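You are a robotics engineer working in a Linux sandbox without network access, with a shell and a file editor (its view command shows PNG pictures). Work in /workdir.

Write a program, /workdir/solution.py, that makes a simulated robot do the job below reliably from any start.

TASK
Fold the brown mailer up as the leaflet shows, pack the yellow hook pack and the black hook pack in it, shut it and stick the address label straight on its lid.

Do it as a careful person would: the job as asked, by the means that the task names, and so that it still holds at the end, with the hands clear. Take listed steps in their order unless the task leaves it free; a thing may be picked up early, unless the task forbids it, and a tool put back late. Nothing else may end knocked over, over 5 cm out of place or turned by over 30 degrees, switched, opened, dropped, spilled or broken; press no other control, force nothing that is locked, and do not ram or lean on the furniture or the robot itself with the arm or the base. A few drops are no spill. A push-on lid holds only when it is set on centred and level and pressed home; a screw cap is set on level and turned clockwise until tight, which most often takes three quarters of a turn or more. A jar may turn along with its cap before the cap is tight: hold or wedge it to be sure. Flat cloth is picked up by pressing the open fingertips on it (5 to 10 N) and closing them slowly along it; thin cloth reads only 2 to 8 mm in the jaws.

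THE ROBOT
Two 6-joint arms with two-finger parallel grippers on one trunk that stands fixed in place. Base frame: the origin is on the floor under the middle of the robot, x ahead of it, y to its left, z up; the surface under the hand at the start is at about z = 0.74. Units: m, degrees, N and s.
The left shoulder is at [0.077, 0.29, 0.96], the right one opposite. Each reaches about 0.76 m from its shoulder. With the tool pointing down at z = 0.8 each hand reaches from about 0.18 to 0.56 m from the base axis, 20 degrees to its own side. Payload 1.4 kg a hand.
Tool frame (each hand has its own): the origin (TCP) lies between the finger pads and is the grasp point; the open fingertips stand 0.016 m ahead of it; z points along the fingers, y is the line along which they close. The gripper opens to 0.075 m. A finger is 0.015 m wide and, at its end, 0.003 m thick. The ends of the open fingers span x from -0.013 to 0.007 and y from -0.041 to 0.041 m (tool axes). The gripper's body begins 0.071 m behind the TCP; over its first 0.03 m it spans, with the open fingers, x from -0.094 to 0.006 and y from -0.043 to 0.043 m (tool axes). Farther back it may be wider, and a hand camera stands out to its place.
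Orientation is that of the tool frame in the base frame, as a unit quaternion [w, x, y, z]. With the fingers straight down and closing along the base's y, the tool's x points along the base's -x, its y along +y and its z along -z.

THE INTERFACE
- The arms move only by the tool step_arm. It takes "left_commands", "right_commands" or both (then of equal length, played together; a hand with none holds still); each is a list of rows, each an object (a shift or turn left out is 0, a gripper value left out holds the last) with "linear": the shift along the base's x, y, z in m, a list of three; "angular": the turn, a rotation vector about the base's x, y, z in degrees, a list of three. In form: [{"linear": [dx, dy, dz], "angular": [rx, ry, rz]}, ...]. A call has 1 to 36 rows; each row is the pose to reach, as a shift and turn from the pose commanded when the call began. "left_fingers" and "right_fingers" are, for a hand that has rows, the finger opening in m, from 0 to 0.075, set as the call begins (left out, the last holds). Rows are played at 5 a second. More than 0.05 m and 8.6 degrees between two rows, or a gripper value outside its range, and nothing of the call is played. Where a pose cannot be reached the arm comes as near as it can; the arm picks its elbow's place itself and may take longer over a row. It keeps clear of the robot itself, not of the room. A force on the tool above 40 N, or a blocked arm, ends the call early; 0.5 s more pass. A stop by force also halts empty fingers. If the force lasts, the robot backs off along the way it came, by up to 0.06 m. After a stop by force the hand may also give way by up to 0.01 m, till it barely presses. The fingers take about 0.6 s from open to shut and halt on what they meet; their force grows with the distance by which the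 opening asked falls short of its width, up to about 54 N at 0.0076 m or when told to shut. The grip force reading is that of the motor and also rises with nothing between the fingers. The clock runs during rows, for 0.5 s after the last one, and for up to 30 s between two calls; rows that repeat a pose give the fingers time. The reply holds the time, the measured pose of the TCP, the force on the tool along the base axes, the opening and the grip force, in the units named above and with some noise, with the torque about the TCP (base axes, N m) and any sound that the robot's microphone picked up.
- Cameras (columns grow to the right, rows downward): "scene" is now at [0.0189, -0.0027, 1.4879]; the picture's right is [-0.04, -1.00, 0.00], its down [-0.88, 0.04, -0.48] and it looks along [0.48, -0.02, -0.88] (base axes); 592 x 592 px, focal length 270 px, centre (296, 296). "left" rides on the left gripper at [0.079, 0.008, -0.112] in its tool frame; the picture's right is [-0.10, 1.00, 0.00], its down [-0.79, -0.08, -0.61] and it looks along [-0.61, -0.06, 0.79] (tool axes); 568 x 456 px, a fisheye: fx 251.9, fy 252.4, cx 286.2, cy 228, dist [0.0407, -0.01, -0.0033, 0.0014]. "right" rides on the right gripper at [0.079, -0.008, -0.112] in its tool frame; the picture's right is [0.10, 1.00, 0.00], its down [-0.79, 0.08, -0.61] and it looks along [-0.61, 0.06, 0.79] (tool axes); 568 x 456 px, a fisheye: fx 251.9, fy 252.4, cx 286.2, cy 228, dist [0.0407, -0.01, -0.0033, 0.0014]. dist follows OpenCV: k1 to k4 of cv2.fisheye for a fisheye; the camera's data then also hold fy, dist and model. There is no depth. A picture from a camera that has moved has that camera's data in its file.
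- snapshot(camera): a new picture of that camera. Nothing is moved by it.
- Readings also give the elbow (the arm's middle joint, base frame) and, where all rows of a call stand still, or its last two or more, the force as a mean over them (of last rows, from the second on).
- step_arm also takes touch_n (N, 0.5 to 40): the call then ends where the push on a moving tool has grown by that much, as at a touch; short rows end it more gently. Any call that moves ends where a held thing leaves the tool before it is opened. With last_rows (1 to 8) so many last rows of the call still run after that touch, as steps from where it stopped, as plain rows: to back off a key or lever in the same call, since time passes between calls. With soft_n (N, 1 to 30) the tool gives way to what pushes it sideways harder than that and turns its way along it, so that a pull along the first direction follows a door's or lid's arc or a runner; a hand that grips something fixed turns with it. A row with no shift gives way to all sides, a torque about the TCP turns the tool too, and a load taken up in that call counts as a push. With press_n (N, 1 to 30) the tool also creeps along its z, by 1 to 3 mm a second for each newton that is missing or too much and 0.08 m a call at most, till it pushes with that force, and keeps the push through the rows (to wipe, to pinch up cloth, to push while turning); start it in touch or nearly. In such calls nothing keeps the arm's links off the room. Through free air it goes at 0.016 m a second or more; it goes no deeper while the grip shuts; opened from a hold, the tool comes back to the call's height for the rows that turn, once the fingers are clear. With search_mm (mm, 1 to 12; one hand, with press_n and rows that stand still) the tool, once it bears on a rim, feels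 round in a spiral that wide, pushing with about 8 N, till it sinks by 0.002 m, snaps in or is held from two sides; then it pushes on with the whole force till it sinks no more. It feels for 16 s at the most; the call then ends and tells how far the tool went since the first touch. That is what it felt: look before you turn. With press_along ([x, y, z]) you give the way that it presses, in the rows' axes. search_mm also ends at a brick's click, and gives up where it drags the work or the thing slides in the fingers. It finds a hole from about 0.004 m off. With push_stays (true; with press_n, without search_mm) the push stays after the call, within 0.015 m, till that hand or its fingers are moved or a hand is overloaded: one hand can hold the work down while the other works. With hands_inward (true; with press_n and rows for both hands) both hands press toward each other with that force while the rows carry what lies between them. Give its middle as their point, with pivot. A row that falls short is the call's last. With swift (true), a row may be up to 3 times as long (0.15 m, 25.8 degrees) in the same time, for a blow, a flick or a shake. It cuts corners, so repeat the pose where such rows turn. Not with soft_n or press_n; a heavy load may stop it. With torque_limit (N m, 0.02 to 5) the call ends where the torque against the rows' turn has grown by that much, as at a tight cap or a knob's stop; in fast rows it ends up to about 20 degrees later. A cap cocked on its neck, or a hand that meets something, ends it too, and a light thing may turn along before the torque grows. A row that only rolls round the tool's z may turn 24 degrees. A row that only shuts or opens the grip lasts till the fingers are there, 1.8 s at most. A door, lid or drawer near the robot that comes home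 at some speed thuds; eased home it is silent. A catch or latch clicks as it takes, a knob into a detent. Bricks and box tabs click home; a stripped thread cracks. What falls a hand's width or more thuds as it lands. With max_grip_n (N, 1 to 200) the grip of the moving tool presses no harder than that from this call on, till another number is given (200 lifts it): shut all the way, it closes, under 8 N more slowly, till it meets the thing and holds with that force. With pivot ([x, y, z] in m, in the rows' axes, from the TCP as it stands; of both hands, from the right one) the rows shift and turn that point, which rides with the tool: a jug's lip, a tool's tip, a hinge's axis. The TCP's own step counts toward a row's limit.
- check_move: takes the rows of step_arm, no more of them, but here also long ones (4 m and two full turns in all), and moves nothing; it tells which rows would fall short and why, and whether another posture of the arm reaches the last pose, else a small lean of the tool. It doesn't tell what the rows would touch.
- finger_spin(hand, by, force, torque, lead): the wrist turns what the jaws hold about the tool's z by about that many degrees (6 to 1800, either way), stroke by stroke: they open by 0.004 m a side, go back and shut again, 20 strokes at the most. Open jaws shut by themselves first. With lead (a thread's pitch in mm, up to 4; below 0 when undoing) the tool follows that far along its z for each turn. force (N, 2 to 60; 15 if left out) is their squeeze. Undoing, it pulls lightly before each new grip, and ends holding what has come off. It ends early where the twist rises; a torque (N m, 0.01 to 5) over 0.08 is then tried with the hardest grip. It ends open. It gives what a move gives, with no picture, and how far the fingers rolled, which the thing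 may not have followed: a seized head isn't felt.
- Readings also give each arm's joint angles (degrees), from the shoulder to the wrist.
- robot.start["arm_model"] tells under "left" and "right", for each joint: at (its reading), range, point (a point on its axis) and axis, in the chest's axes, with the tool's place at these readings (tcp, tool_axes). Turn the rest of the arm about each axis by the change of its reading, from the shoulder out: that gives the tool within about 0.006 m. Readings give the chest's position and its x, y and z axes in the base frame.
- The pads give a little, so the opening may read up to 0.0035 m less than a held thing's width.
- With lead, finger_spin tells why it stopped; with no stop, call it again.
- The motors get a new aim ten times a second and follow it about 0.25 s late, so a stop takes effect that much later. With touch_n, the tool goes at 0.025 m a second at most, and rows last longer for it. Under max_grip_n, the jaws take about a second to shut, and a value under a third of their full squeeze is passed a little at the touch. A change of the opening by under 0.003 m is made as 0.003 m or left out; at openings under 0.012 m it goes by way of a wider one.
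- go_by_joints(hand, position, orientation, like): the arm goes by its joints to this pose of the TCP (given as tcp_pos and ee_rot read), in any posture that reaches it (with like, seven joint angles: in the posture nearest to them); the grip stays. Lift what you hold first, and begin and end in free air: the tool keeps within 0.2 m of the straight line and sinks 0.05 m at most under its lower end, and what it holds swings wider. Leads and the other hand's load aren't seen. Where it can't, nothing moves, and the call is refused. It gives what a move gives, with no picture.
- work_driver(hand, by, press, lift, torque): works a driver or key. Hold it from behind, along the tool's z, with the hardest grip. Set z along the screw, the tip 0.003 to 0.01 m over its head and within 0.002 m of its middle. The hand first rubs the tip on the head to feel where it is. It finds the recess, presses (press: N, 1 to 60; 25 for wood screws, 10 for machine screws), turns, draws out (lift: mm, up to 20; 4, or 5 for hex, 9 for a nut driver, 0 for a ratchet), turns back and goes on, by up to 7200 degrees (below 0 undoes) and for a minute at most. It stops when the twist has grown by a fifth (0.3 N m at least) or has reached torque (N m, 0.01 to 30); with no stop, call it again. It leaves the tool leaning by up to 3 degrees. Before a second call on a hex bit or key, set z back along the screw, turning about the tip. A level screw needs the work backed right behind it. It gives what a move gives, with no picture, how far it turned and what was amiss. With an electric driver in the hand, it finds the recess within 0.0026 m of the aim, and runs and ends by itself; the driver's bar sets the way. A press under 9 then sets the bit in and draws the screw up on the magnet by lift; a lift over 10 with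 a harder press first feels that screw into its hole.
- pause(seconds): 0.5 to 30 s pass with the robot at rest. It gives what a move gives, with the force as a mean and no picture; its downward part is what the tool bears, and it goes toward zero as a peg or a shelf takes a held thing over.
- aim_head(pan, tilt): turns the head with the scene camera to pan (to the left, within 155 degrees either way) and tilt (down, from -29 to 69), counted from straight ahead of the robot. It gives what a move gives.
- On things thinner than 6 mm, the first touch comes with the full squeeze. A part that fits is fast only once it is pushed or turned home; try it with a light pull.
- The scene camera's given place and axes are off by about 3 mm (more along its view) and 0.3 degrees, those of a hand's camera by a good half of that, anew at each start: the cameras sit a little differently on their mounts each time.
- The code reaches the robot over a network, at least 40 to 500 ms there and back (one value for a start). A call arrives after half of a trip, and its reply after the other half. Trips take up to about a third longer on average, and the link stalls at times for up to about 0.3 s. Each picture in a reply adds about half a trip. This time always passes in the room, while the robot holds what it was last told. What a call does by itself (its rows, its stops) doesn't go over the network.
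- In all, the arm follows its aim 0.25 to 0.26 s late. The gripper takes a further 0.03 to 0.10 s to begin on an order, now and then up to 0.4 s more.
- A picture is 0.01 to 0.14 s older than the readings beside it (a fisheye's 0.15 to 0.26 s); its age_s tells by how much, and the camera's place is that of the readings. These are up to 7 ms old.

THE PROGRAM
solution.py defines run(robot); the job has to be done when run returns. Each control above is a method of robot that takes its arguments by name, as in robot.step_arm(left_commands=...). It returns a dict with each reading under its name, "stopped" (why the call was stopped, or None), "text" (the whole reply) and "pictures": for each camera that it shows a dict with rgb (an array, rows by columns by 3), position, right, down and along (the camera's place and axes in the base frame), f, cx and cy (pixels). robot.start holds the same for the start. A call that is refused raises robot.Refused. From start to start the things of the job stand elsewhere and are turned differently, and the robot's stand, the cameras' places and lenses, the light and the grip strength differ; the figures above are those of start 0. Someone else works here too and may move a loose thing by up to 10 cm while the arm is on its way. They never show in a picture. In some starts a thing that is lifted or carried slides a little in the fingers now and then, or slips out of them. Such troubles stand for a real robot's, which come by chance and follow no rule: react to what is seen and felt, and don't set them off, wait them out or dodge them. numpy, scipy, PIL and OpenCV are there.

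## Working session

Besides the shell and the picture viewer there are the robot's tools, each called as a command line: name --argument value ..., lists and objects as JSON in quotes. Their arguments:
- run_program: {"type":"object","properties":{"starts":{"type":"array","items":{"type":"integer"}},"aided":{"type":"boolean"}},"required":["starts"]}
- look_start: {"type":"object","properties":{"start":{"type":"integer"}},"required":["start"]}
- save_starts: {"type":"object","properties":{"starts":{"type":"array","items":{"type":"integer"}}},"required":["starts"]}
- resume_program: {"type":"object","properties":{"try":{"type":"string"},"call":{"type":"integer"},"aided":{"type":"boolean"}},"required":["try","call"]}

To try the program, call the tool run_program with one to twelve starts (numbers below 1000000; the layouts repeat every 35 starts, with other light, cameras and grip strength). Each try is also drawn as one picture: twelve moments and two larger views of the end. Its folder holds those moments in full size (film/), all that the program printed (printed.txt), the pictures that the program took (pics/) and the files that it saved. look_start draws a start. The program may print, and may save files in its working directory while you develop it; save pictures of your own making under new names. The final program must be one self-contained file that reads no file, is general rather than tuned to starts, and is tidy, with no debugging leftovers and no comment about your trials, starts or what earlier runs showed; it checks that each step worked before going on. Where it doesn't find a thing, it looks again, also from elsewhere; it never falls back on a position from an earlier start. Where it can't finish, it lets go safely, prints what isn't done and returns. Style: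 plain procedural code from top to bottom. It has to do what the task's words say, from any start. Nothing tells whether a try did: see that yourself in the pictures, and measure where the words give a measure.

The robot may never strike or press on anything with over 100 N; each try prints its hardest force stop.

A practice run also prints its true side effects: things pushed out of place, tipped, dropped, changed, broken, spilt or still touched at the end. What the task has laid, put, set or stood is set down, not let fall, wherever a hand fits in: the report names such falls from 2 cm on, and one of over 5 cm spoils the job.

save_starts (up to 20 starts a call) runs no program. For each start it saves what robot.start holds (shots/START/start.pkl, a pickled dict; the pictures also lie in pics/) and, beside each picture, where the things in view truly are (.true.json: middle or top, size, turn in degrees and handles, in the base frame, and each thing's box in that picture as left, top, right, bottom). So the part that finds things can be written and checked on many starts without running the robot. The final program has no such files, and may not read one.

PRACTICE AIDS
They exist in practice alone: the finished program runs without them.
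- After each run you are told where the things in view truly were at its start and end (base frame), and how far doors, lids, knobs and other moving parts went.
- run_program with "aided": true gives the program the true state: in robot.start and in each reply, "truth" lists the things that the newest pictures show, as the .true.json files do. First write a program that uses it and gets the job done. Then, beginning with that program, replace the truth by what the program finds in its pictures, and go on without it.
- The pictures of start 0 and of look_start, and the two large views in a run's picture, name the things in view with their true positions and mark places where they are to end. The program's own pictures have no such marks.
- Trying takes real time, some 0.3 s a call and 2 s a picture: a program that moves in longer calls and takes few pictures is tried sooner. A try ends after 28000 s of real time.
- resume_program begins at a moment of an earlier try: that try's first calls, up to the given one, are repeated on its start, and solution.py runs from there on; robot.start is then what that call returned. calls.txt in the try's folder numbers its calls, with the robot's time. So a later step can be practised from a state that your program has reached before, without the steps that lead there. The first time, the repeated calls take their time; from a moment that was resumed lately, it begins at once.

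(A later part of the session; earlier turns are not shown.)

run_program --starts '[0]' --aided true

```text
start 0: the program ran to its end; ended at 70 s after 37 calls; force stops 1, the hardest at 40 N; side effects: door leaf is still touched; picture: runs/005_start0/film.png
truly, at the start (base frame, m): brown mailer middle [0.391, 0.018, 0.741], turned -100.0 degrees; hook pack middle [0.32, 0.259, 0.749], turned -74.0 degrees; brown mailer inside top [0.395, 0.017, 0.743], turned -100.0 degrees; hook pack middle [0.467, 0.33, 0.749], turned 12.0 degrees; address label middle [0.5, -0.372, 0.815], turned -109.0 degrees; brown mailer right front ear middle [0.287, -0.075, 0.741], turned to -0.0 degrees (shut 90.0, open 0.0); brown mailer right outer wall middle [0.37, -0.099, 0.741], turned to -0.0 degrees (shut 90.0, open 0.0); brown mailer right wall top middle [0.364, -0.133, 0.741], turned to 0.0 degrees (shut 90.0, open 0.0); brown mailer right inner wall middle [0.358, -0.165, 0.741], turned to 0.0 degrees (shut 90.0, open 0.0); brown mailer front wall middle [0.306, 0.033, 0.741], turned to 0.0 degrees (shut 90.0, open 0.0); brown mailer right back ear middle [0.456, -0.106, 0.741], turned to 0.0 degrees (shut 90.0, open 0.0); brown mailer left front ear middle [0.327, 0.141, 0.741], turned to -0.0 degrees (shut 90.0, open 0.0); brown mailer back wall middle [0.477, 0.002, 0.741], turned to -0.0 degrees (shut 90.0, open 0.0); brown mailer left outer wall middle [0.413, 0.135, 0.741], turned to -0.0 degrees (shut 90.0, open 0.0); brown mailer left wall top middle [0.419, 0.168, 0.741], turned to 0.0 degrees (shut 90.0, open 0.0); brown mailer left inner wall middle [0.425, 0.201, 0.741], turned to 0.0 degrees (shut 90.0, open 0.0)
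truly, at the end (base frame, m): brown mailer middle [0.391, 0.018, 0.741], turned -100.0 degrees; hook pack middle [0.32, 0.259, 0.749], turned -74.0 degrees; brown mailer inside top [0.395, 0.017, 0.743], turned -100.0 degrees; hook pack middle [0.467, 0.33, 0.749], turned 12.0 degrees; brown mailer right lid wing middle [0.544, -0.111, 0.741], turned to 0.0 degrees (shut 90.0, open 0.0); brown mailer right back ear middle [0.456, -0.106, 0.741], turned to 0.0 degrees (shut 90.0, open 0.0); brown mailer right inner wall middle [0.358, -0.165, 0.741], turned to 0.0 degrees (shut 90.0, open 0.0); brown mailer right wall top middle [0.364, -0.133, 0.741], turned to 0.0 degrees (shut 90.0, open 0.0); label feeder middle [0.538, -0.385, 0.777], turned -109.0 degrees; brown mailer right outer wall middle [0.37, -0.099, 0.741], turned to -0.0 degrees (shut 90.0, open 0.0); brown mailer lid middle [0.561, -0.013, 0.741], turned to -0.0 degrees (shut 90.0, open 0.0); brown mailer tuck flap middle [0.641, -0.028, 0.741], turned to -0.0 degrees (shut 90.0, open 0.0); brown mailer back wall middle [0.477, 0.002, 0.741], turned to -0.0 degrees (shut 90.0, open 0.0); door lever middle [0.089, 0.464, 1.021], turned to -0.0 degrees (shut 0.0, open 40.0); brown mailer right front ear middle [0.287, -0.075, 0.741], turned to -0.0 degrees (shut 90.0, open 0.0); brown mailer left lid wing middle [0.58, 0.084, 0.741], turned to 0.0 degrees (shut 90.0, open 0.0)
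truly, parts that move: brown mailer right front ear turns from 90 (shut) to 0 (open) degrees: -0 at the start, -0 to -0 on the way, -0 at the end; brown mailer right outer wall turns from 90 (shut) to 0 (open) degrees: -0 at the start, -0 to -0 on the way, -0 at the end; brown mailer right wall top turns from 90 (shut) to 0 (open) degrees: 0 at the start, 0 to 0 on the way, 0 at the end; brown mailer right inner wall turns from 90 (shut) to 0 (open) degrees: 0 at the start, 0 to 0 on the way, 0 at the end; brown mailer front wall turns from 90 (shut) to 0 (open) degrees: 0 at the start, 0 to 0 on the way, 0 at the end; brown mailer right back ear turns from 90 (shut) to 0 (open) degrees: 0 at the start, 0 to 0 on the way, 0 at the end; brown mailer left front ear turns from 90 (shut) to 0 (open) degrees: -0 at the start, -0 to -0 on the way, -0 at the end; brown mailer back wall turns from 90 (shut) to 0 (open) degrees: -0 at the start, -0 to -0 on the way, -0 at the end
 by 0.017 m and 6.0 degrees)
right joints allow a turn about the tool's z of: [70.0, 0.0]
the left forearm leant on something, up to 8 N
chest position: [0.0, -0.0002, 0.96]
chest axes: [[1.0, 0.0, -0.0001], [0.0, 1.0, 0.0003], [0.0001, -0.0003, 1.0]]
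head pan, tilt: [-2.3, 61.5]
hardest press of base, trunk or arm so far: 46 N
stops so far: 2, the hardest at 40 N
time: 68.0
left_tcp_pos: [0.2324, 0.3378, 0.9592]
left_ee_rot: [0.18, 0.312, 0.914, -0.185]
left_ft_force: [1.5, -4.6, -0.4]
left_torque: [0.22, 0.06, 0.03]
left_gripper_width: 0.0751
left_grasp_force: 0.0
left_joint angles: [-28.1, -17.0, 0.0, 124.3, 74.3, 60.1, -66.2]
left_elbow: [0.0092, 0.2731, 1.2119]
right_tcp_pos: [0.4908, -0.1712, 0.8429]
right_ee_rot: [0.315, 0.647, 0.675, -0.163]
right_ft_force: [-2.3, -0.8, 0.2]
right_torque: [0.01, 0.03, 0.01]
right_gripper_width: 0.0748
right_grasp_force: 0.1
right_joint angles: [26.8, 46.0, 0.0, 74.9, 66.2, 131.0, 117.1]
right_elbow: [0.247, -0.2049, 1.143]
right hand out of reach, approached as far as the arm can: row 10 (row 10: joint 6 at its end (1 is at the shoulder); short by 0.014 m and 8.0 degrees)
right joints allow a turn about the tool's z of: [0.0, -240.0]
the left forearm leant on something, up to 7 N
chest position: [0.0, -0.0002, 0.96]
chest axes: [[1.0, 0.0, -0.0001], [0.0, 1.0, 0.0003], [0.0001, -0.0003, 1.0]]
head pan, tilt: [-2.3, 61.5]
hardest press of base, trunk or arm so far: 46 N
stops so far: 2, the hardest at 40 N
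time: 69.7
left_tcp_pos: [0.2324, 0.3378, 0.9592]
left_ee_rot: [0.18, 0.312, 0.914, -0.185]
left_ft_force: [2.5, -6.1, -0.4]
left_mean force: [1.92, -5.3, -0.09]
left_torque: [0.05, 0.03, 0.01]
left_gripper_width: 0.0751
left_grasp_force: 0.1
left_joint angles: [-28.1, -17.0, 0.0, 124.3, 74.3, 60.1, -66.2]
left_elbow: [0.0092, 0.2731, 1.2119]
right_tcp_pos: [0.5272, -0.2013, 0.7858]
right_ee_rot: [0.314, 0.648, 0.674, -0.163]
right_ft_force: [-1.6, 0.0, 0.9]
right_mean force: [-4.87, -2.4, 0.62]
right_torque: [0.05, 0.04, -0.06]
right_gripper_width: 0.0748
right_grasp_force: 0.1
right_joint angles: [21.5, 54.3, 0.0, 73.3, 54.8, 131.4, 110.1]
right_elbow: [0.2779, -0.2139, 1.1138]
right joints allow a turn about the tool's z of: [0.0, -230.0]
the left forearm leant on something, up to 7 N
chest position: [0.0, -0.0002, 0.96]
chest axes: [[1.0, 0.0, -0.0001], [0.0, 1.0, 0.0003], [0.0001, -0.0003, 1.0]]
head pan, tilt: [-2.3, 61.5]
hardest press of base, trunk or arm so far: 46 N
stops so far: 2, the hardest at 40 N
```

```bash
cd /workdir; ls runs/005_start0/pics/*.png; grep -n -i "stop\|reach\|leant" runs/005_start0/printed.txt | head -20; python3 - <<'E'
import cv2,numpy as np,glob
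fs=sorted(glob.glob('runs/005_start0/pics/*.png'))[3:]
ims=[cv2.imread(f)[::-1,::-1] for f in fs]
for k in range(3):
    a=ims[k*6:k*6+6]
    while len(a)<6: a.append(np.zeros_like(ims[0]))
    cv2.imwrite(f'dev/m{k}.png',np.vstack([np.hstack(a[:3]),np.hstack(a[3:])]))
E
```

```text
runs/005_start0/pics/000_left.png
runs/005_start0/pics/000_right.png
runs/005_start0/pics/000_scene.png
runs/005_start0/pics/004_left.png
runs/005_start0/pics/006_left.png
runs/005_start0/pics/010_right.png
runs/005_start0/pics/013_right.png
runs/005_start0/pics/015_right.png
runs/005_start0/pics/019_left.png
runs/005_start0/pics/021_left.png
runs/005_start0/pics/024_left.png
runs/005_start0/pics/026_left.png
runs/005_start0/pics/029_left.png
runs/005_start0/pics/031_left.png
runs/005_start0/pics/034_left.png
runs/005_start0/pics/036_left.png
runs/005_start0/pics/040_right.png
runs/005_start0/pics/043_right.png
runs/005_start0/pics/046_right.png
57:left hand out of reach, approached as far as the arm can: row 4 (row 4: the arm is stretched; short by 0.022 m and 0.0 degrees)
70:stops so far: 1
71:stopped in row 5 (left hand): the arm was blocked; the commanded pose is now the measured one
95:stops so far: 1
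119:stops so far: 1
143:stops so far: 1
167:stops so far: 1
191:stops so far: 1
201:left hand out of reach, approached as far as the arm can: row 13 (row 13: joint 4 at its end (1 is at the shoulder); short by 0.011 m and 1.0 degrees)
214:stops so far: 1
224:left hand out of reach, approached as far as the arm can: row 1 (row 1: joint 4 at its end (1 is at the shoulder); short by 0.022 m and 0.0 degrees)
237:stops so far: 1
261:stops so far: 1
286:stops so far: 1
310:stops so far: 1
334:stops so far: 1
352:right hand out of reach, approached as far as the arm can: row 26 (row 26: joint 6 at its end (1 is at the shoulder); short by 0.001 m and 3.0 degrees)
357:stops so far: 1
381:stops so far: 1
401:the left forearm leant on something, up to 47 N
```

View /workdir/dev/m0.png

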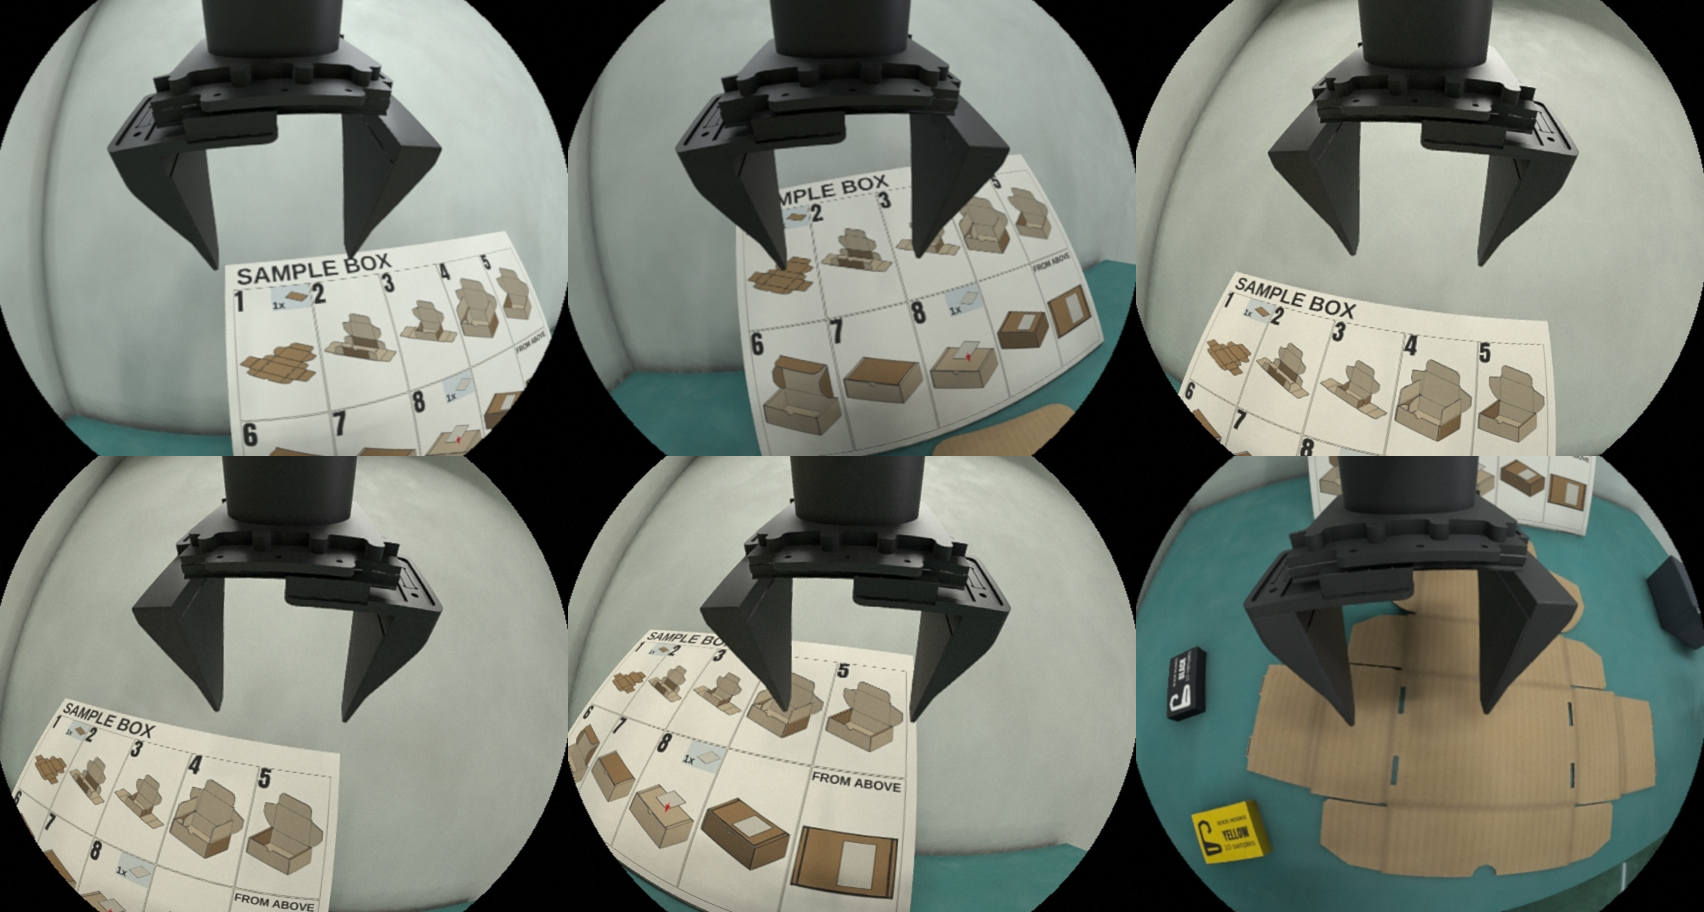

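View /workdir/dev/m1.png

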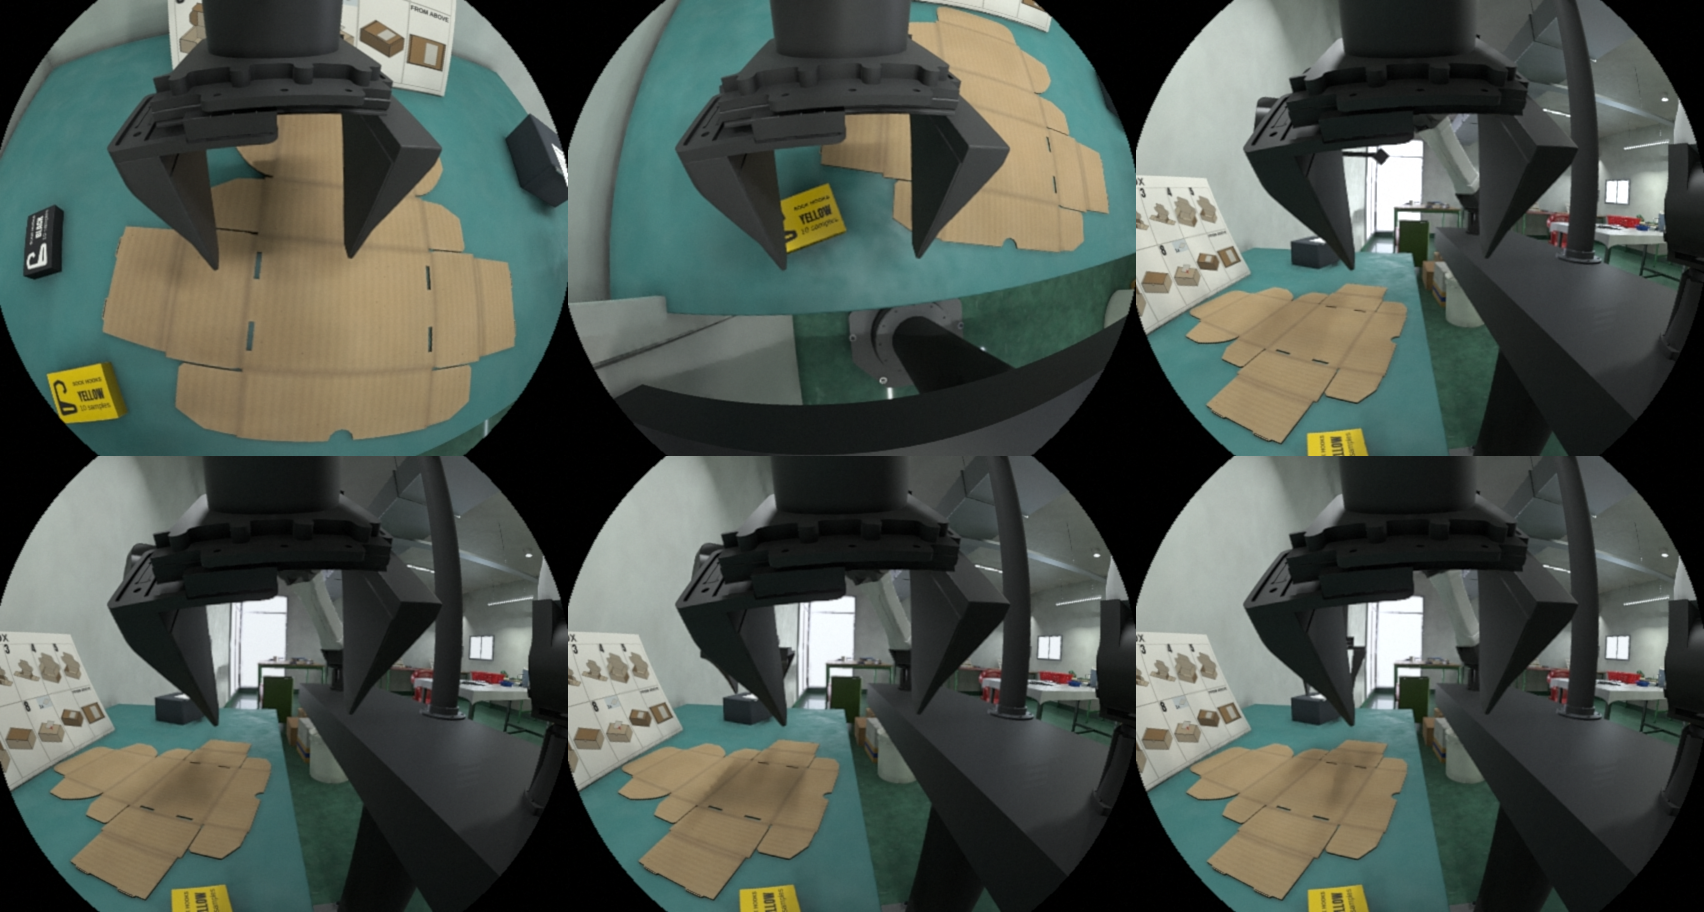

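View /workdir/dev/m2.png

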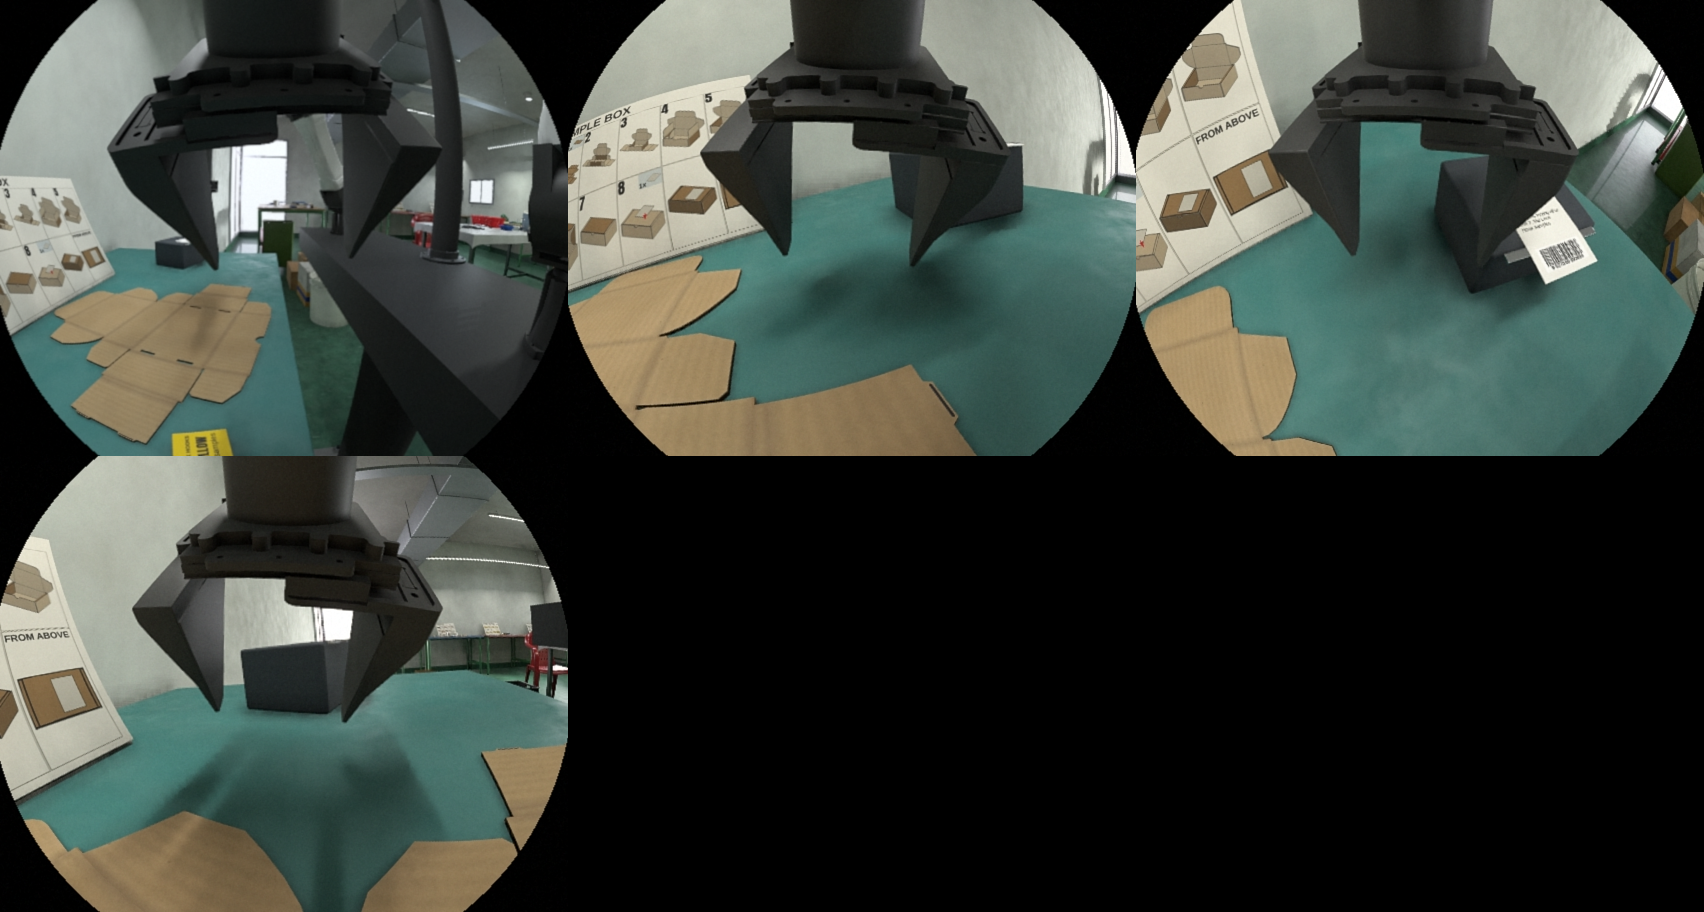

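```bash
cd /workdir; cat > dev/cam.py <<'E'
import json,pickle,numpy as np,cv2
from scipy.spatial.transform import Rotation as Rot
def load(path):
    p=json.load(open(path.replace('.png','.json')))
    for k in ('position','right','down','along','dist'):
        if k in p: p[k]=np.array(p[k],float)
    p['rgb']=cv2.imread(path)[...,::-1].copy()
    return p
def camR(p):
    R=np.stack([p['right'],p['down'],p['along']],1); u,s,vt=np.linalg.svd(R); return u@vt
def project(p,P,R=None,t=None):
    R=camR(p) if R is None else R; t=p['position'] if t is None else t
    c=(np.asarray(P)-t)@R
    if 'dist' in p:
        r=np.hypot(c[...,0],c[...,1])+1e-12; th=np.arctan2(r,c[...,2]); k=p['dist']; t2=th*th
        d=th*(1+t2*(k[0]+t2*(k[1]+t2*(k[2]+t2*k[3]))))
        return np.stack([p['cx']+p['f']*d*c[...,0]/r,p['cy']+p['fy']*d*c[...,1]/r],-1)
    return np.stack([p['cx']+p['f']*c[...,0]/c[...,2],p['cy']+p['f']*c[...,1]/c[...,2]],-1)
def rays(p,uv):
    uv=np.asarray(uv,float)
    x=(uv[...,0]-p['cx'])/p['f']; y=(uv[...,1]-p['cy'])/p.get('fy',p['f'])
    if 'dist' in p:
        d=np.hypot(x,y)+1e-12; th=d.copy(); k=p['dist']
        for i in range(10):
            t2=th*th; th=d/(1+t2*(k[0]+t2*(k[1]+t2*(k[2]+t2*k[3]))))
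        return np.stack([np.sin(th)*x/d,np.sin(th)*y/d,np.cos(th)],-1)
    v=np.stack([x,y,np.ones_like(x)],-1); return v/np.linalg.norm(v,axis=-1,keepdims=True)
def rectify(p,o,a,b,ra,rb,res,R=None,t=None):
    A,B=np.meshgrid(np.arange(ra[0],ra[1],res*np.sign(ra[1]-ra[0])),np.arange(rb[0],rb[1],res*np.sign(rb[1]-rb[0])))
    P=np.asarray(o)+A[...,None]*np.asarray(a)+B[...,None]*np.asarray(b)
    uv=project(p,P,R,t).astype(np.float32)
    return cv2.remap(p['rgb'],uv[...,0],uv[...,1],cv2.INTER_CUBIC)
def things(s):
    th={}
    for c in ['scene','right','left']:
        for t in json.load(open(f'/workdir/shots/{s}/pics/000_{c}.true.json'))['things']: th.setdefault(t['name'],t)
    return th
E
python3 - <<'E'
import sys; sys.path.insert(0,'dev')
from cam import *
from collections import defaultdict
acc=defaultdict(list)
for s in range(35):
    th=things(s); m=th['brown mailer']; c=np.array(m['centre'])
    l=np.array(th['brown mailer left inner wall']['centre'])-c if 'brown mailer left inner wall' in th else c-np.array(th['brown mailer right inner wall']['centre'])
    v=l/np.linalg.norm(l); u=np.array([v[1],-v[0],0])
    for k,t in th.items():
        if 'pivot' in t:
            f=lambda q:[(np.array(q)-c)@u,(np.array(q)-c)@v]
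            acc[k].append(f(t['centre'])+f(t['pivot'])+(f(t['handles'][0]) if 'handles' in t else [0,0]))
for k in sorted(acc): print(k,len(acc[k]),np.round(np.mean(acc[k],0)*1000,1))
p=load('runs/005_start0/pics/021_left.png'); print({k:v for k,v in p.items() if k!='rgb'})
a=np.radians(-10.3); u=np.array([np.cos(a),np.sin(a),0]); v=np.array([-u[1],u[0],0])
im=rectify(p,[0.391,0.018,0.743],v,u,(0.25,-0.25),(0.3,-0.15),0.0005)
p=load('runs/004_start0/pics/002_scene.png')
im2=rectify(p,[0.391,0.018,0.743],v,u,(0.25,-0.25),(0.3,-0.15),0.0005)
cv2.imwrite('dev/m.png',np.hstack([im,im2])[...,::-1])
E
```

```text
brown mailer back wall 23 [87.  -0.1 56.5 -0.2  0.   0. ]
brown mailer front wall 30 [-86.8  -0.  -56.5  -0.    0.    0. ]
brown mailer left back ear 25 [ 85.6 109.9  87.7  84.9  81.6 129.4]
brown mailer left front ear 32 [-85.7 109.9 -87.8  84.9 -81.8 129.4]
brown mailer left inner wall 30 [ 0.000e+00  1.860e+02 -0.000e+00  1.560e+02  1.000e-01  2.084e+02]
brown mailer left lid wing 9 [173.2  99.3 170.8  76.8 184.7 120.6]
brown mailer left outer wall 35 [  0.  119.1  -0.   88.2   0.    0. ]
brown mailer left wall top 34 [-1.000e-01  1.528e+02 -1.000e-01  1.493e+02  0.000e+00  0.000e+00]
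brown mailer lid 4 [ 1.728e+02 -3.000e-01  1.176e+02 -1.000e-01  0.000e+00  0.000e+00]
brown mailer right back ear 24 [  85.5 -109.9   87.5  -85.    81.7 -129.5]
brown mailer right front ear 33 [ -85.8 -109.9  -87.8  -84.9  -81.8 -129.5]
brown mailer right inner wall 29 [-1.000e-01 -1.862e+02 -2.000e-01 -1.562e+02 -0.000e+00 -2.085e+02]
brown mailer right lid wing 6 [ 173.2  -99.6  170.9  -77.2  184.6 -121.3]
brown mailer right outer wall 33 [  -0.  -119.    -0.   -88.3    0.     0. ]
brown mailer right wall top 33 [-1.000e-01 -1.528e+02 -1.000e-01 -1.493e+02  0.000e+00  0.000e+00]
brown mailer tuck flap 1 [254.3  -1.3 227.4  -1.3 273.4  -1. ]
door lever 3 [ 14.  235.7  24.9 218.2 -17.4 211.7]
{'position': array([0.3672, 0.0833, 0.9496]), 'right': array([ 0.1439,  0.9832, -0.112 ]), 'down': array([ 0.8788, -0.0751,  0.4711]), 'along': array([ 0.4548, -0.1662, -0.8749]), 'f': 251.9, 'cx': 286.2, 'cy': 228.0, 'fy': 252.4, 'dist': array([ 0.0407, -0.01  , -0.0033,  0.0014]), 'model': 'fisheye', 'age_s': 0.219}
```

View /workdir/dev/m.png

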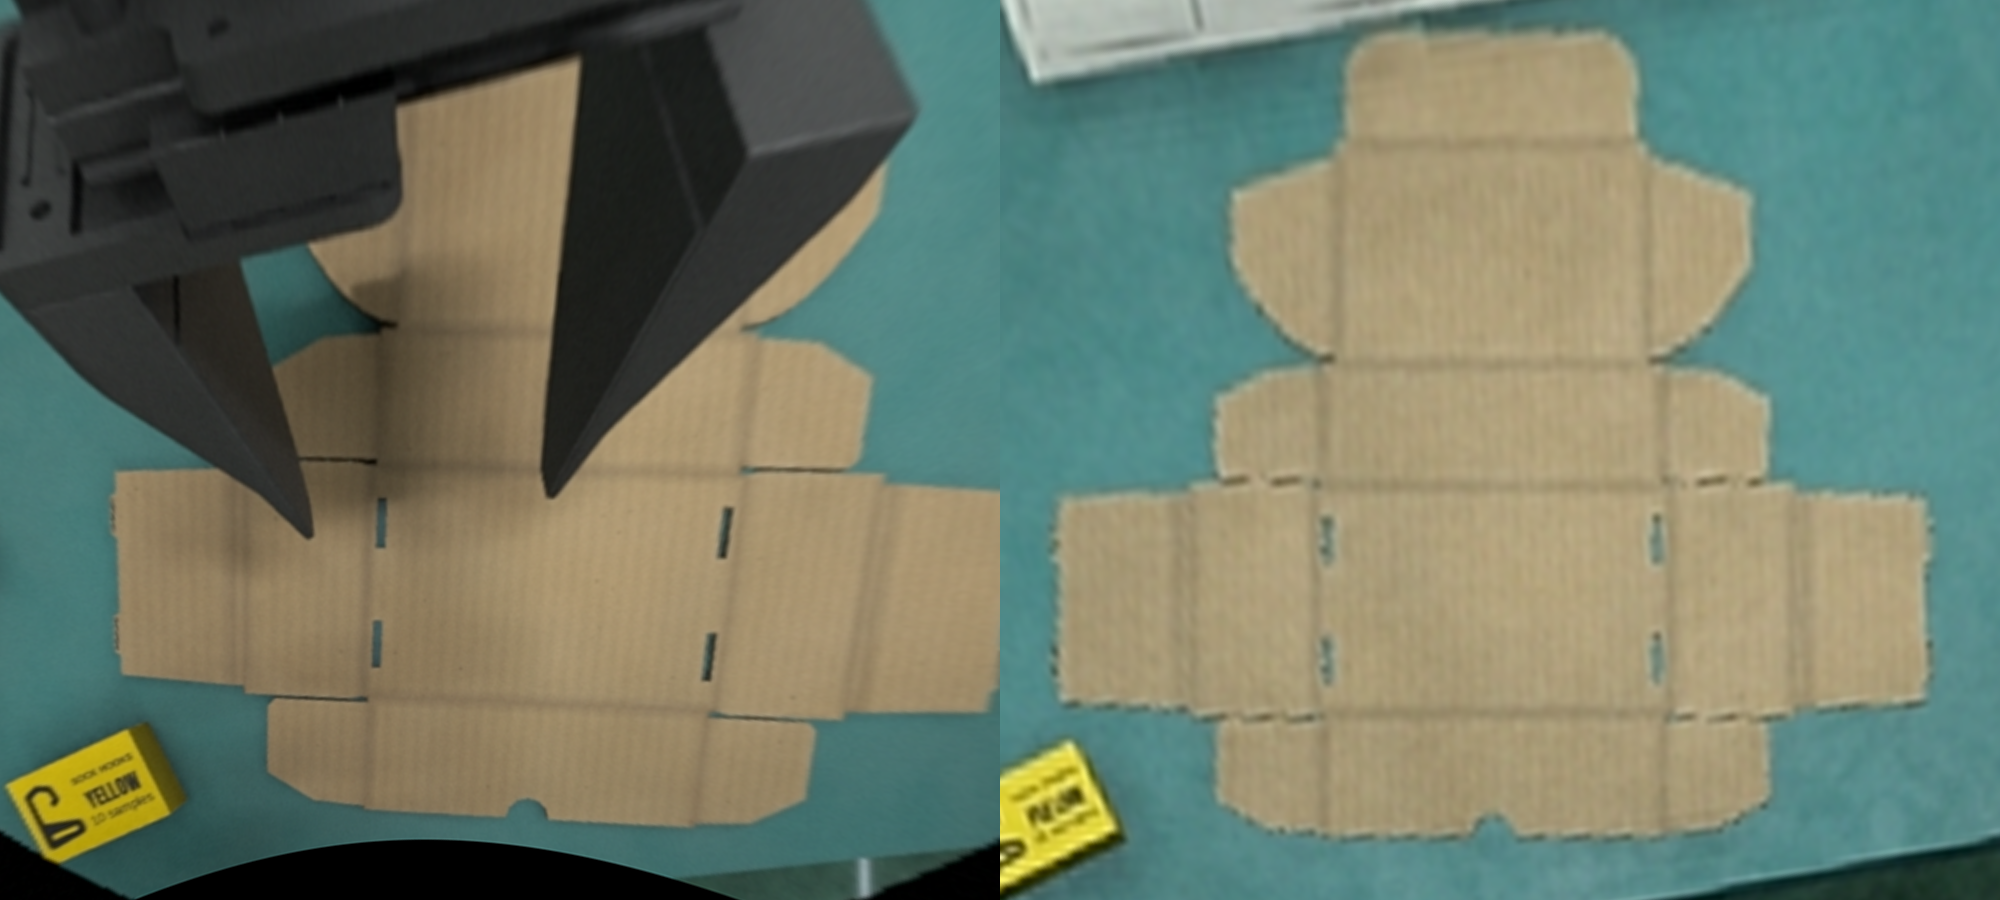

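```bash
cd /workdir; cat > dev/k0.py <<'E'
import pickle,numpy as np
from scipy.spatial.transform import Rotation as Rot
np.set_printoptions(precision=4,suppress=True,linewidth=160)
def pose(m,q):
    R=np.eye(3);t=np.zeros(3);out=[]
    for i in range(7):
        a=np.array(m['axis'][i]);p=np.array(m['point'][i])
        out.append((R@p+t,R@a))
        if np.linalg.norm(a)<.5: continue
        Ri=Rot.from_rotvec(a/np.linalg.norm(a)*np.radians(q[i]-m['at'][i])).as_matrix()
        t=R@(p-Ri@p)+t;R=R@Ri
    return out,R@np.array(m['tcp'])+t,R@np.array(m['tool_axes']).T
for h in ('left','right'):
  A=[];B=[];C=[]
  for s in range(35):
    d=pickle.load(open(f'shots/{s}/start.pkl','rb'))
    o,p,R=pose(d['arm_model'][h],[0,0,0,90,90,90,0])
    A.append(np.array([np.r_[a,b] for a,b in o]));B.append(np.c_[p,R])
    Rt=Rot.from_quat(np.roll(d[h+'_ee_rot'],-1)).as_matrix(); pic=d['pictures'][h]
    Rc=np.stack([pic['right'],pic['down'],pic['along']],1)
    C.append(np.c_[Rt.T@(pic['position']-d[h+'_tcp_pos']),Rt.T@Rc])
  print(h);print(np.mean(A,0));print(np.std(A,0).max());print(np.mean(B,0),np.std(B,0).max());print(np.mean(C,0),'\n',np.std(C,0))
print([ (pickle.load(open(f'shots/{s}/start.pkl','rb'))['pictures']['scene']['f'],pickle.load(open(f'shots/{s}/start.pkl','rb'))['pictures']['left']['f']) for s in range(12)])
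for s in range(35):
    d=pickle.load(open(f'shots/{s}/start.pkl','rb'));print(s,d['left_tcp_pos'],d['right_tcp_pos'],d['head pan, tilt'],d['pictures']['scene']['position'],d['chest position']) if s in(1,4,13,15,17,19,26,27) else 0
E
python3 dev/k0.py
```

```text
left
[[ 0.06    0.3    -0.0409  0.      0.     -1.    ]
 [ 0.08    0.3    -0.     -0.      1.      0.    ]
 [ 0.08    0.3    -0.      0.      0.      0.    ]
 [ 0.08    0.3     0.264  -0.      1.      0.    ]
 [ 0.325   0.3     0.324  -0.      1.     -0.    ]
 [ 0.3645  0.3     0.25    1.      0.      0.    ]
 [ 0.325   0.3     0.2147  0.     -0.      1.    ]]
8.720219669663185e-05
[[ 0.281  -1.     -0.     -0.    ]
 [ 0.3    -0.      1.      0.    ]
 [ 0.0837  0.      0.     -1.    ]] 8.720219669663177e-05
[[ 0.079  -0.0973 -0.787  -0.6092]
 [ 0.0077  0.9953 -0.0768 -0.0597]
 [-0.1119  0.0002 -0.6122  0.7907]] 
 [[0.0004 0.001  0.0006 0.0007]
 [0.0003 0.0001 0.0011 0.0011]
 [0.0002 0.0012 0.0008 0.0006]]
right
[[ 0.06   -0.3    -0.0409  0.      0.      1.    ]
 [ 0.08   -0.3    -0.     -0.      1.      0.    ]
 [ 0.08   -0.3    -0.      0.      0.      0.    ]
 [ 0.08   -0.3     0.264  -0.      1.      0.    ]
 [ 0.325  -0.3     0.324  -0.      1.      0.    ]
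 [ 0.3645 -0.3     0.25   -1.     -0.      0.    ]
 [ 0.325  -0.3     0.2147 -0.      0.     -1.    ]]
9.557560838164319e-05
[[ 0.281  -1.     -0.     -0.    ]
 [-0.3    -0.      1.      0.    ]
 [ 0.0837  0.      0.     -1.    ]] 9.915696546671302e-05
[[ 0.0789  0.0972 -0.7872 -0.609 ]
 [-0.0076  0.9953  0.0767  0.0596]
 [-0.1123 -0.0002 -0.6119  0.7909]] 
 [[0.0006 0.001  0.0008 0.001 ]
 [0.0005 0.0001 0.0013 0.0012]
 [0.0001 0.0014 0.0011 0.0008]]
[(269.8, 251.9), (279.3, 251.9), (245.3, 251.9), (241.5, 251.9), (239.3, 251.9), (283.3, 251.9), (229.2, 251.9), (292.1, 251.9), (285.8, 251.9), (256.1, 251.9), (276.6, 251.9), (266.1, 251.9)]
1 [0.3011, 0.1458, 0.978] [0.3079, -0.1295, 0.956] [5.7, 53.2] [0.0276 0.0073 1.4979] [0.0, -0.0, 0.9601]
4 [0.253, 0.3735, 1.0227] [0.2733, 0.014, 0.956] [44.7, 50.2] [0.0086 0.0541 1.5019] [-0.0001, 0.0, 0.96]
13 [0.3364, 0.2575, 0.9559] [0.2997, -0.3968, 0.9525] [16.3, 66.6] [0.0104 0.0165 1.4824] [0.0001, 0.0, 0.96]
15 [0.2989, 0.4565, 0.9558] [0.2696, 0.0329, 0.9565] [37.4, 60.2] [0.0067 0.0404 1.4893] [-0.0, -0.0001, 0.96]
17 [0.2731, 0.3345, 1.0161] [0.2723, 0.0121, 0.9571] [4.6, 57.0] [0.0238 0.0056 1.4931] [-0.0001, -0.0001, 0.9599]
19 [0.3315, 0.2764, 0.956] [0.2701, -0.0425, 0.9561] [8.0, 54.4] [0.026  0.0101 1.4964] [-0.0002, 0.0001, 0.9598]
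26 [0.2926, 0.2701, 1.0321] [0.272, 0.018, 0.9575] [5.2, 61.9] [0.0182 0.0059 1.4874] [-0.0001, 0.0, 0.96]
27 [0.2504, 0.349, 0.9543] [0.2713, 0.0269, 0.9561] [40.3, 57.1] [0.0072 0.0452 1.493 ] [-0.0001, -0.0, 0.96]
```

```bash
cd /workdir; mkdir -p src; cat > src/a_base.py <<'E'
import cv2
import numpy as np
from scipy.optimize import least_squares
from scipy.spatial.transform import Rotation

HANDS = ("left", "right")
SIDE = {"left": 1.0, "right": -1.0}
TABLE = 0.74
S = {}


class Failed(Exception):
    """A step that could not be done."""


# ---------------------------------------------------------------- poses

def vec(*a):
    return np.array(a, float)


def unit(v):
    return np.asarray(v, float) / np.linalg.norm(v)


def turn(rotvec_deg):
    return Rotation.from_rotvec(np.asarray(rotvec_deg, float), degrees=True).as_matrix()


def rx(a):
    return turn([a, 0, 0])


def ry(a):
    return turn([0, a, 0])


def rz(a):
    return turn([0, 0, a])


def rotvec(R):
    return Rotation.from_matrix(R).as_rotvec(degrees=True)


def pose(R=np.eye(3), p=(0, 0, 0)):
    T = np.eye(4)
    T[:3, :3], T[:3, 3] = R, p
    return T


def inv(T):
    return pose(T[:3, :3].T, -T[:3, :3].T @ T[:3, 3])


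def apply(T, points):
    return np.asarray(points, float) @ T[:3, :3].T + T[:3, 3]


def shifted(T, d):
    return pose(T[:3, :3], T[:3, 3] + d)


def between(A, B, f):
    return pose(turn(f * rotvec(B[:3, :3] @ A[:3, :3].T)) @ A[:3, :3], A[:3, 3] + f * (B[:3, 3] - A[:3, 3]))


DOWN = ry(180)

# ---------------------------------------------------------------- the arms' geometry

LIMITS = np.array([[-148, 173], [-88, 118], [2, 175], [-88, 88], [2, 178], [-118, 118]], float)
UPPER, FORE, FORE_BEND = 0.264, np.hypot(0.245, 0.06), np.degrees(np.arctan2(0.06, 0.245))
WRIST = 0.074
WRIST_TO_TCP = vec(0.044, 0, 0.1663)


def arm_frames(hand, q):
    """Frames of the upper arm, forearm, wrist link, wrist centre and tool at the joint angles q."""
    s = SIDE[hand]
    shoulder = pose(rz(-s * q[0]), (0.06, 0.3 * s, 0.96)) @ pose(ry(q[1]), (0.02, 0, 0))
    elbow = shoulder @ pose(ry(q[2] - 90), (0, 0, UPPER))
    link = elbow @ pose(ry(q[3] - 90), (0.245, 0, 0.06))
    wrist = link @ pose(rx(s * (q[4] - 90)), (0, 0, -WRIST))
    tool = wrist @ pose(rz(s * q[5]) @ DOWN) @ pose(p=WRIST_TO_TCP)
    return shoulder, elbow, link, wrist, tool


def joints_for(hand, T):
    """Joint angles for a tool pose, and how far (degrees) they keep from their limits; below 0: out of reach."""
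    s = SIDE[hand]
    centre = T[:3, 3] - T[:3, :3] @ WRIST_TO_TCP - vec(0.06, 0.3 * s, 0.96)
    heading = np.degrees(np.arctan2(centre[1], centre[0]))
    R = rz(-heading) @ T[:3, :3] @ DOWN.T
    pitch = np.degrees(np.arctan2(R[0, 2], R[2, 2]))
    lean = np.degrees(np.arcsin(np.clip(-R[1, 2], -1, 1)))
    roll = np.degrees(np.arctan2(R[1, 0], R[1, 1]))
    x = np.hypot(centre[0], centre[1]) - 0.02 + WRIST * np.sin(np.radians(pitch))
    z = centre[2] + WRIST * np.cos(np.radians(pitch))
    cosine = (x * x + z * z - UPPER ** 2 - FORE ** 2) / (2 * UPPER * FORE)
    bend = np.arccos(np.clip(cosine, -1, 1))
    q2 = np.degrees(np.arctan2(x, z) - np.arctan2(FORE * np.sin(bend), UPPER + FORE * np.cos(bend)))
    q3 = np.degrees(bend) + FORE_BEND
    q = vec(-s * heading, q2, q3, pitch + 180 - q2 - q3, 90 + s * lean, s * roll)
    margin = min(np.min(q - LIMITS[:, 0]), np.min(LIMITS[:, 1] - q), np.degrees(bend) - 12 - 100 * max(0, cosine - 1))
    return q, margin


def read_pose(reply, hand):
    return pose(Rotation.from_quat(np.roll(reply[hand + "_ee_rot"], -1)).as_matrix(), reply[hand + "_tcp_pos"])


def read_joints(reply, hand):
    return np.delete(np.array(reply[hand + "_joint angles"], float), 2)

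E
cat > dev/k1.py <<'E'
import sys,pickle; sys.path.insert(0,'src')
from a_base import *
import re
txt=open('runs/005_start0/printed.txt').read()
for h in HANDS:
    P=[eval(x) for x in re.findall(h+r'_tcp_pos: (.*)',txt)];Q=[eval(x) for x in re.findall(h+r'_ee_rot: (.*)',txt)];J=[eval(x) for x in re.findall(h+r'_joint angles: (.*)',txt)]
    e=[]
    for p,q,j in zip(P,Q,J):
        r={h+'_tcp_pos':p,h+'_ee_rot':q,h+'_joint angles':j}
        T=read_pose(r,h);F=arm_frames(h,read_joints(r,h))[-1]
        e.append([np.linalg.norm(T[:3,3]-F[:3,3])*1000,np.linalg.norm(rotvec(T[:3,:3]@F[:3,:3].T)),np.abs(joints_for(h,T)[0]-read_joints(r,h)).max()])
    print(h,np.max(e,0))
E
python3 dev/k1.py
cat > dev/x_cal.py <<'E'
import pickle
def run(robot):
    st=robot.start
    cmd={h:read_pose(st,h) for h in HANDS}
    def go(fing={},**t):
        n=1
        for h,T in t.items():
            n=max(n,int(np.ceil(np.linalg.norm(T[:3,3]-cmd[h][:3,3])/0.04)),int(np.ceil(np.linalg.norm(rotvec(T[:3,:3]@cmd[h][:3,:3].T))/8)))
        kw=dict(fing)
        for h,T in t.items():
            dp=T[:3,3]-cmd[h][:3,3]; dr=rotvec(T[:3,:3]@cmd[h][:3,:3].T)
            kw[h+'_commands']=[{'linear':list(dp*min(1,i/n)),'angular':list(dr*min(1,i/n))} for i in range(1,n+3)]
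            cmd[h]=T
        r=robot.step_arm(**kw)
        if r['stopped'] or 'reach' in r['text']:
            print(r['text'])
            for h in t: cmd[h]=read_pose(r,h)
        return r
    park={h:pose(DOWN,(0.3,0.33*SIDE[h],1.0)) for h in HANDS}
    go(**park)
    data=[]
    data.append(robot.snapshot(camera='scene'))
    c=[t for t in st['truth'] if t['name']=='brown mailer'][0]['centre']
    rng=np.random.default_rng(1)
    for h in HANDS:
        k=0
        while k<22:
            R=rz(rng.uniform(-100,100))@ry(rng.uniform(-20,40))@rx(rng.uniform(-30,30))@DOWN
            p=vec(c[0]+rng.uniform(-0.08,0.15),c[1]+rng.uniform(-0.12,0.12),rng.uniform(0.79,0.88))
            T=pose(R,p)
            if min(joints_for(h,between(cmd[h],T,f))[1] for f in np.linspace(0.1,1,10))<4: continue
            if min(apply(between(cmd[h],T,f),[0.1,0,-0.11])[2] for f in np.linspace(0.1,1,10))<0.8: continue
            go(**{h:T}); r=robot.snapshot(camera=h); r['cmd']=T; r['hand']=h; data.append(r); k+=1
        go(**{h:between(cmd[h],park[h],0.5)}); go(**{h:park[h]})
    pickle.dump(data,open('cal.pkl','wb'))
E
cat src/a_base.py dev/x_cal.py > solution.py
```

```text
left [0.88542741 0.1729336  0.27554167]
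right [0.8067878  0.14914605 0.69783684]
```

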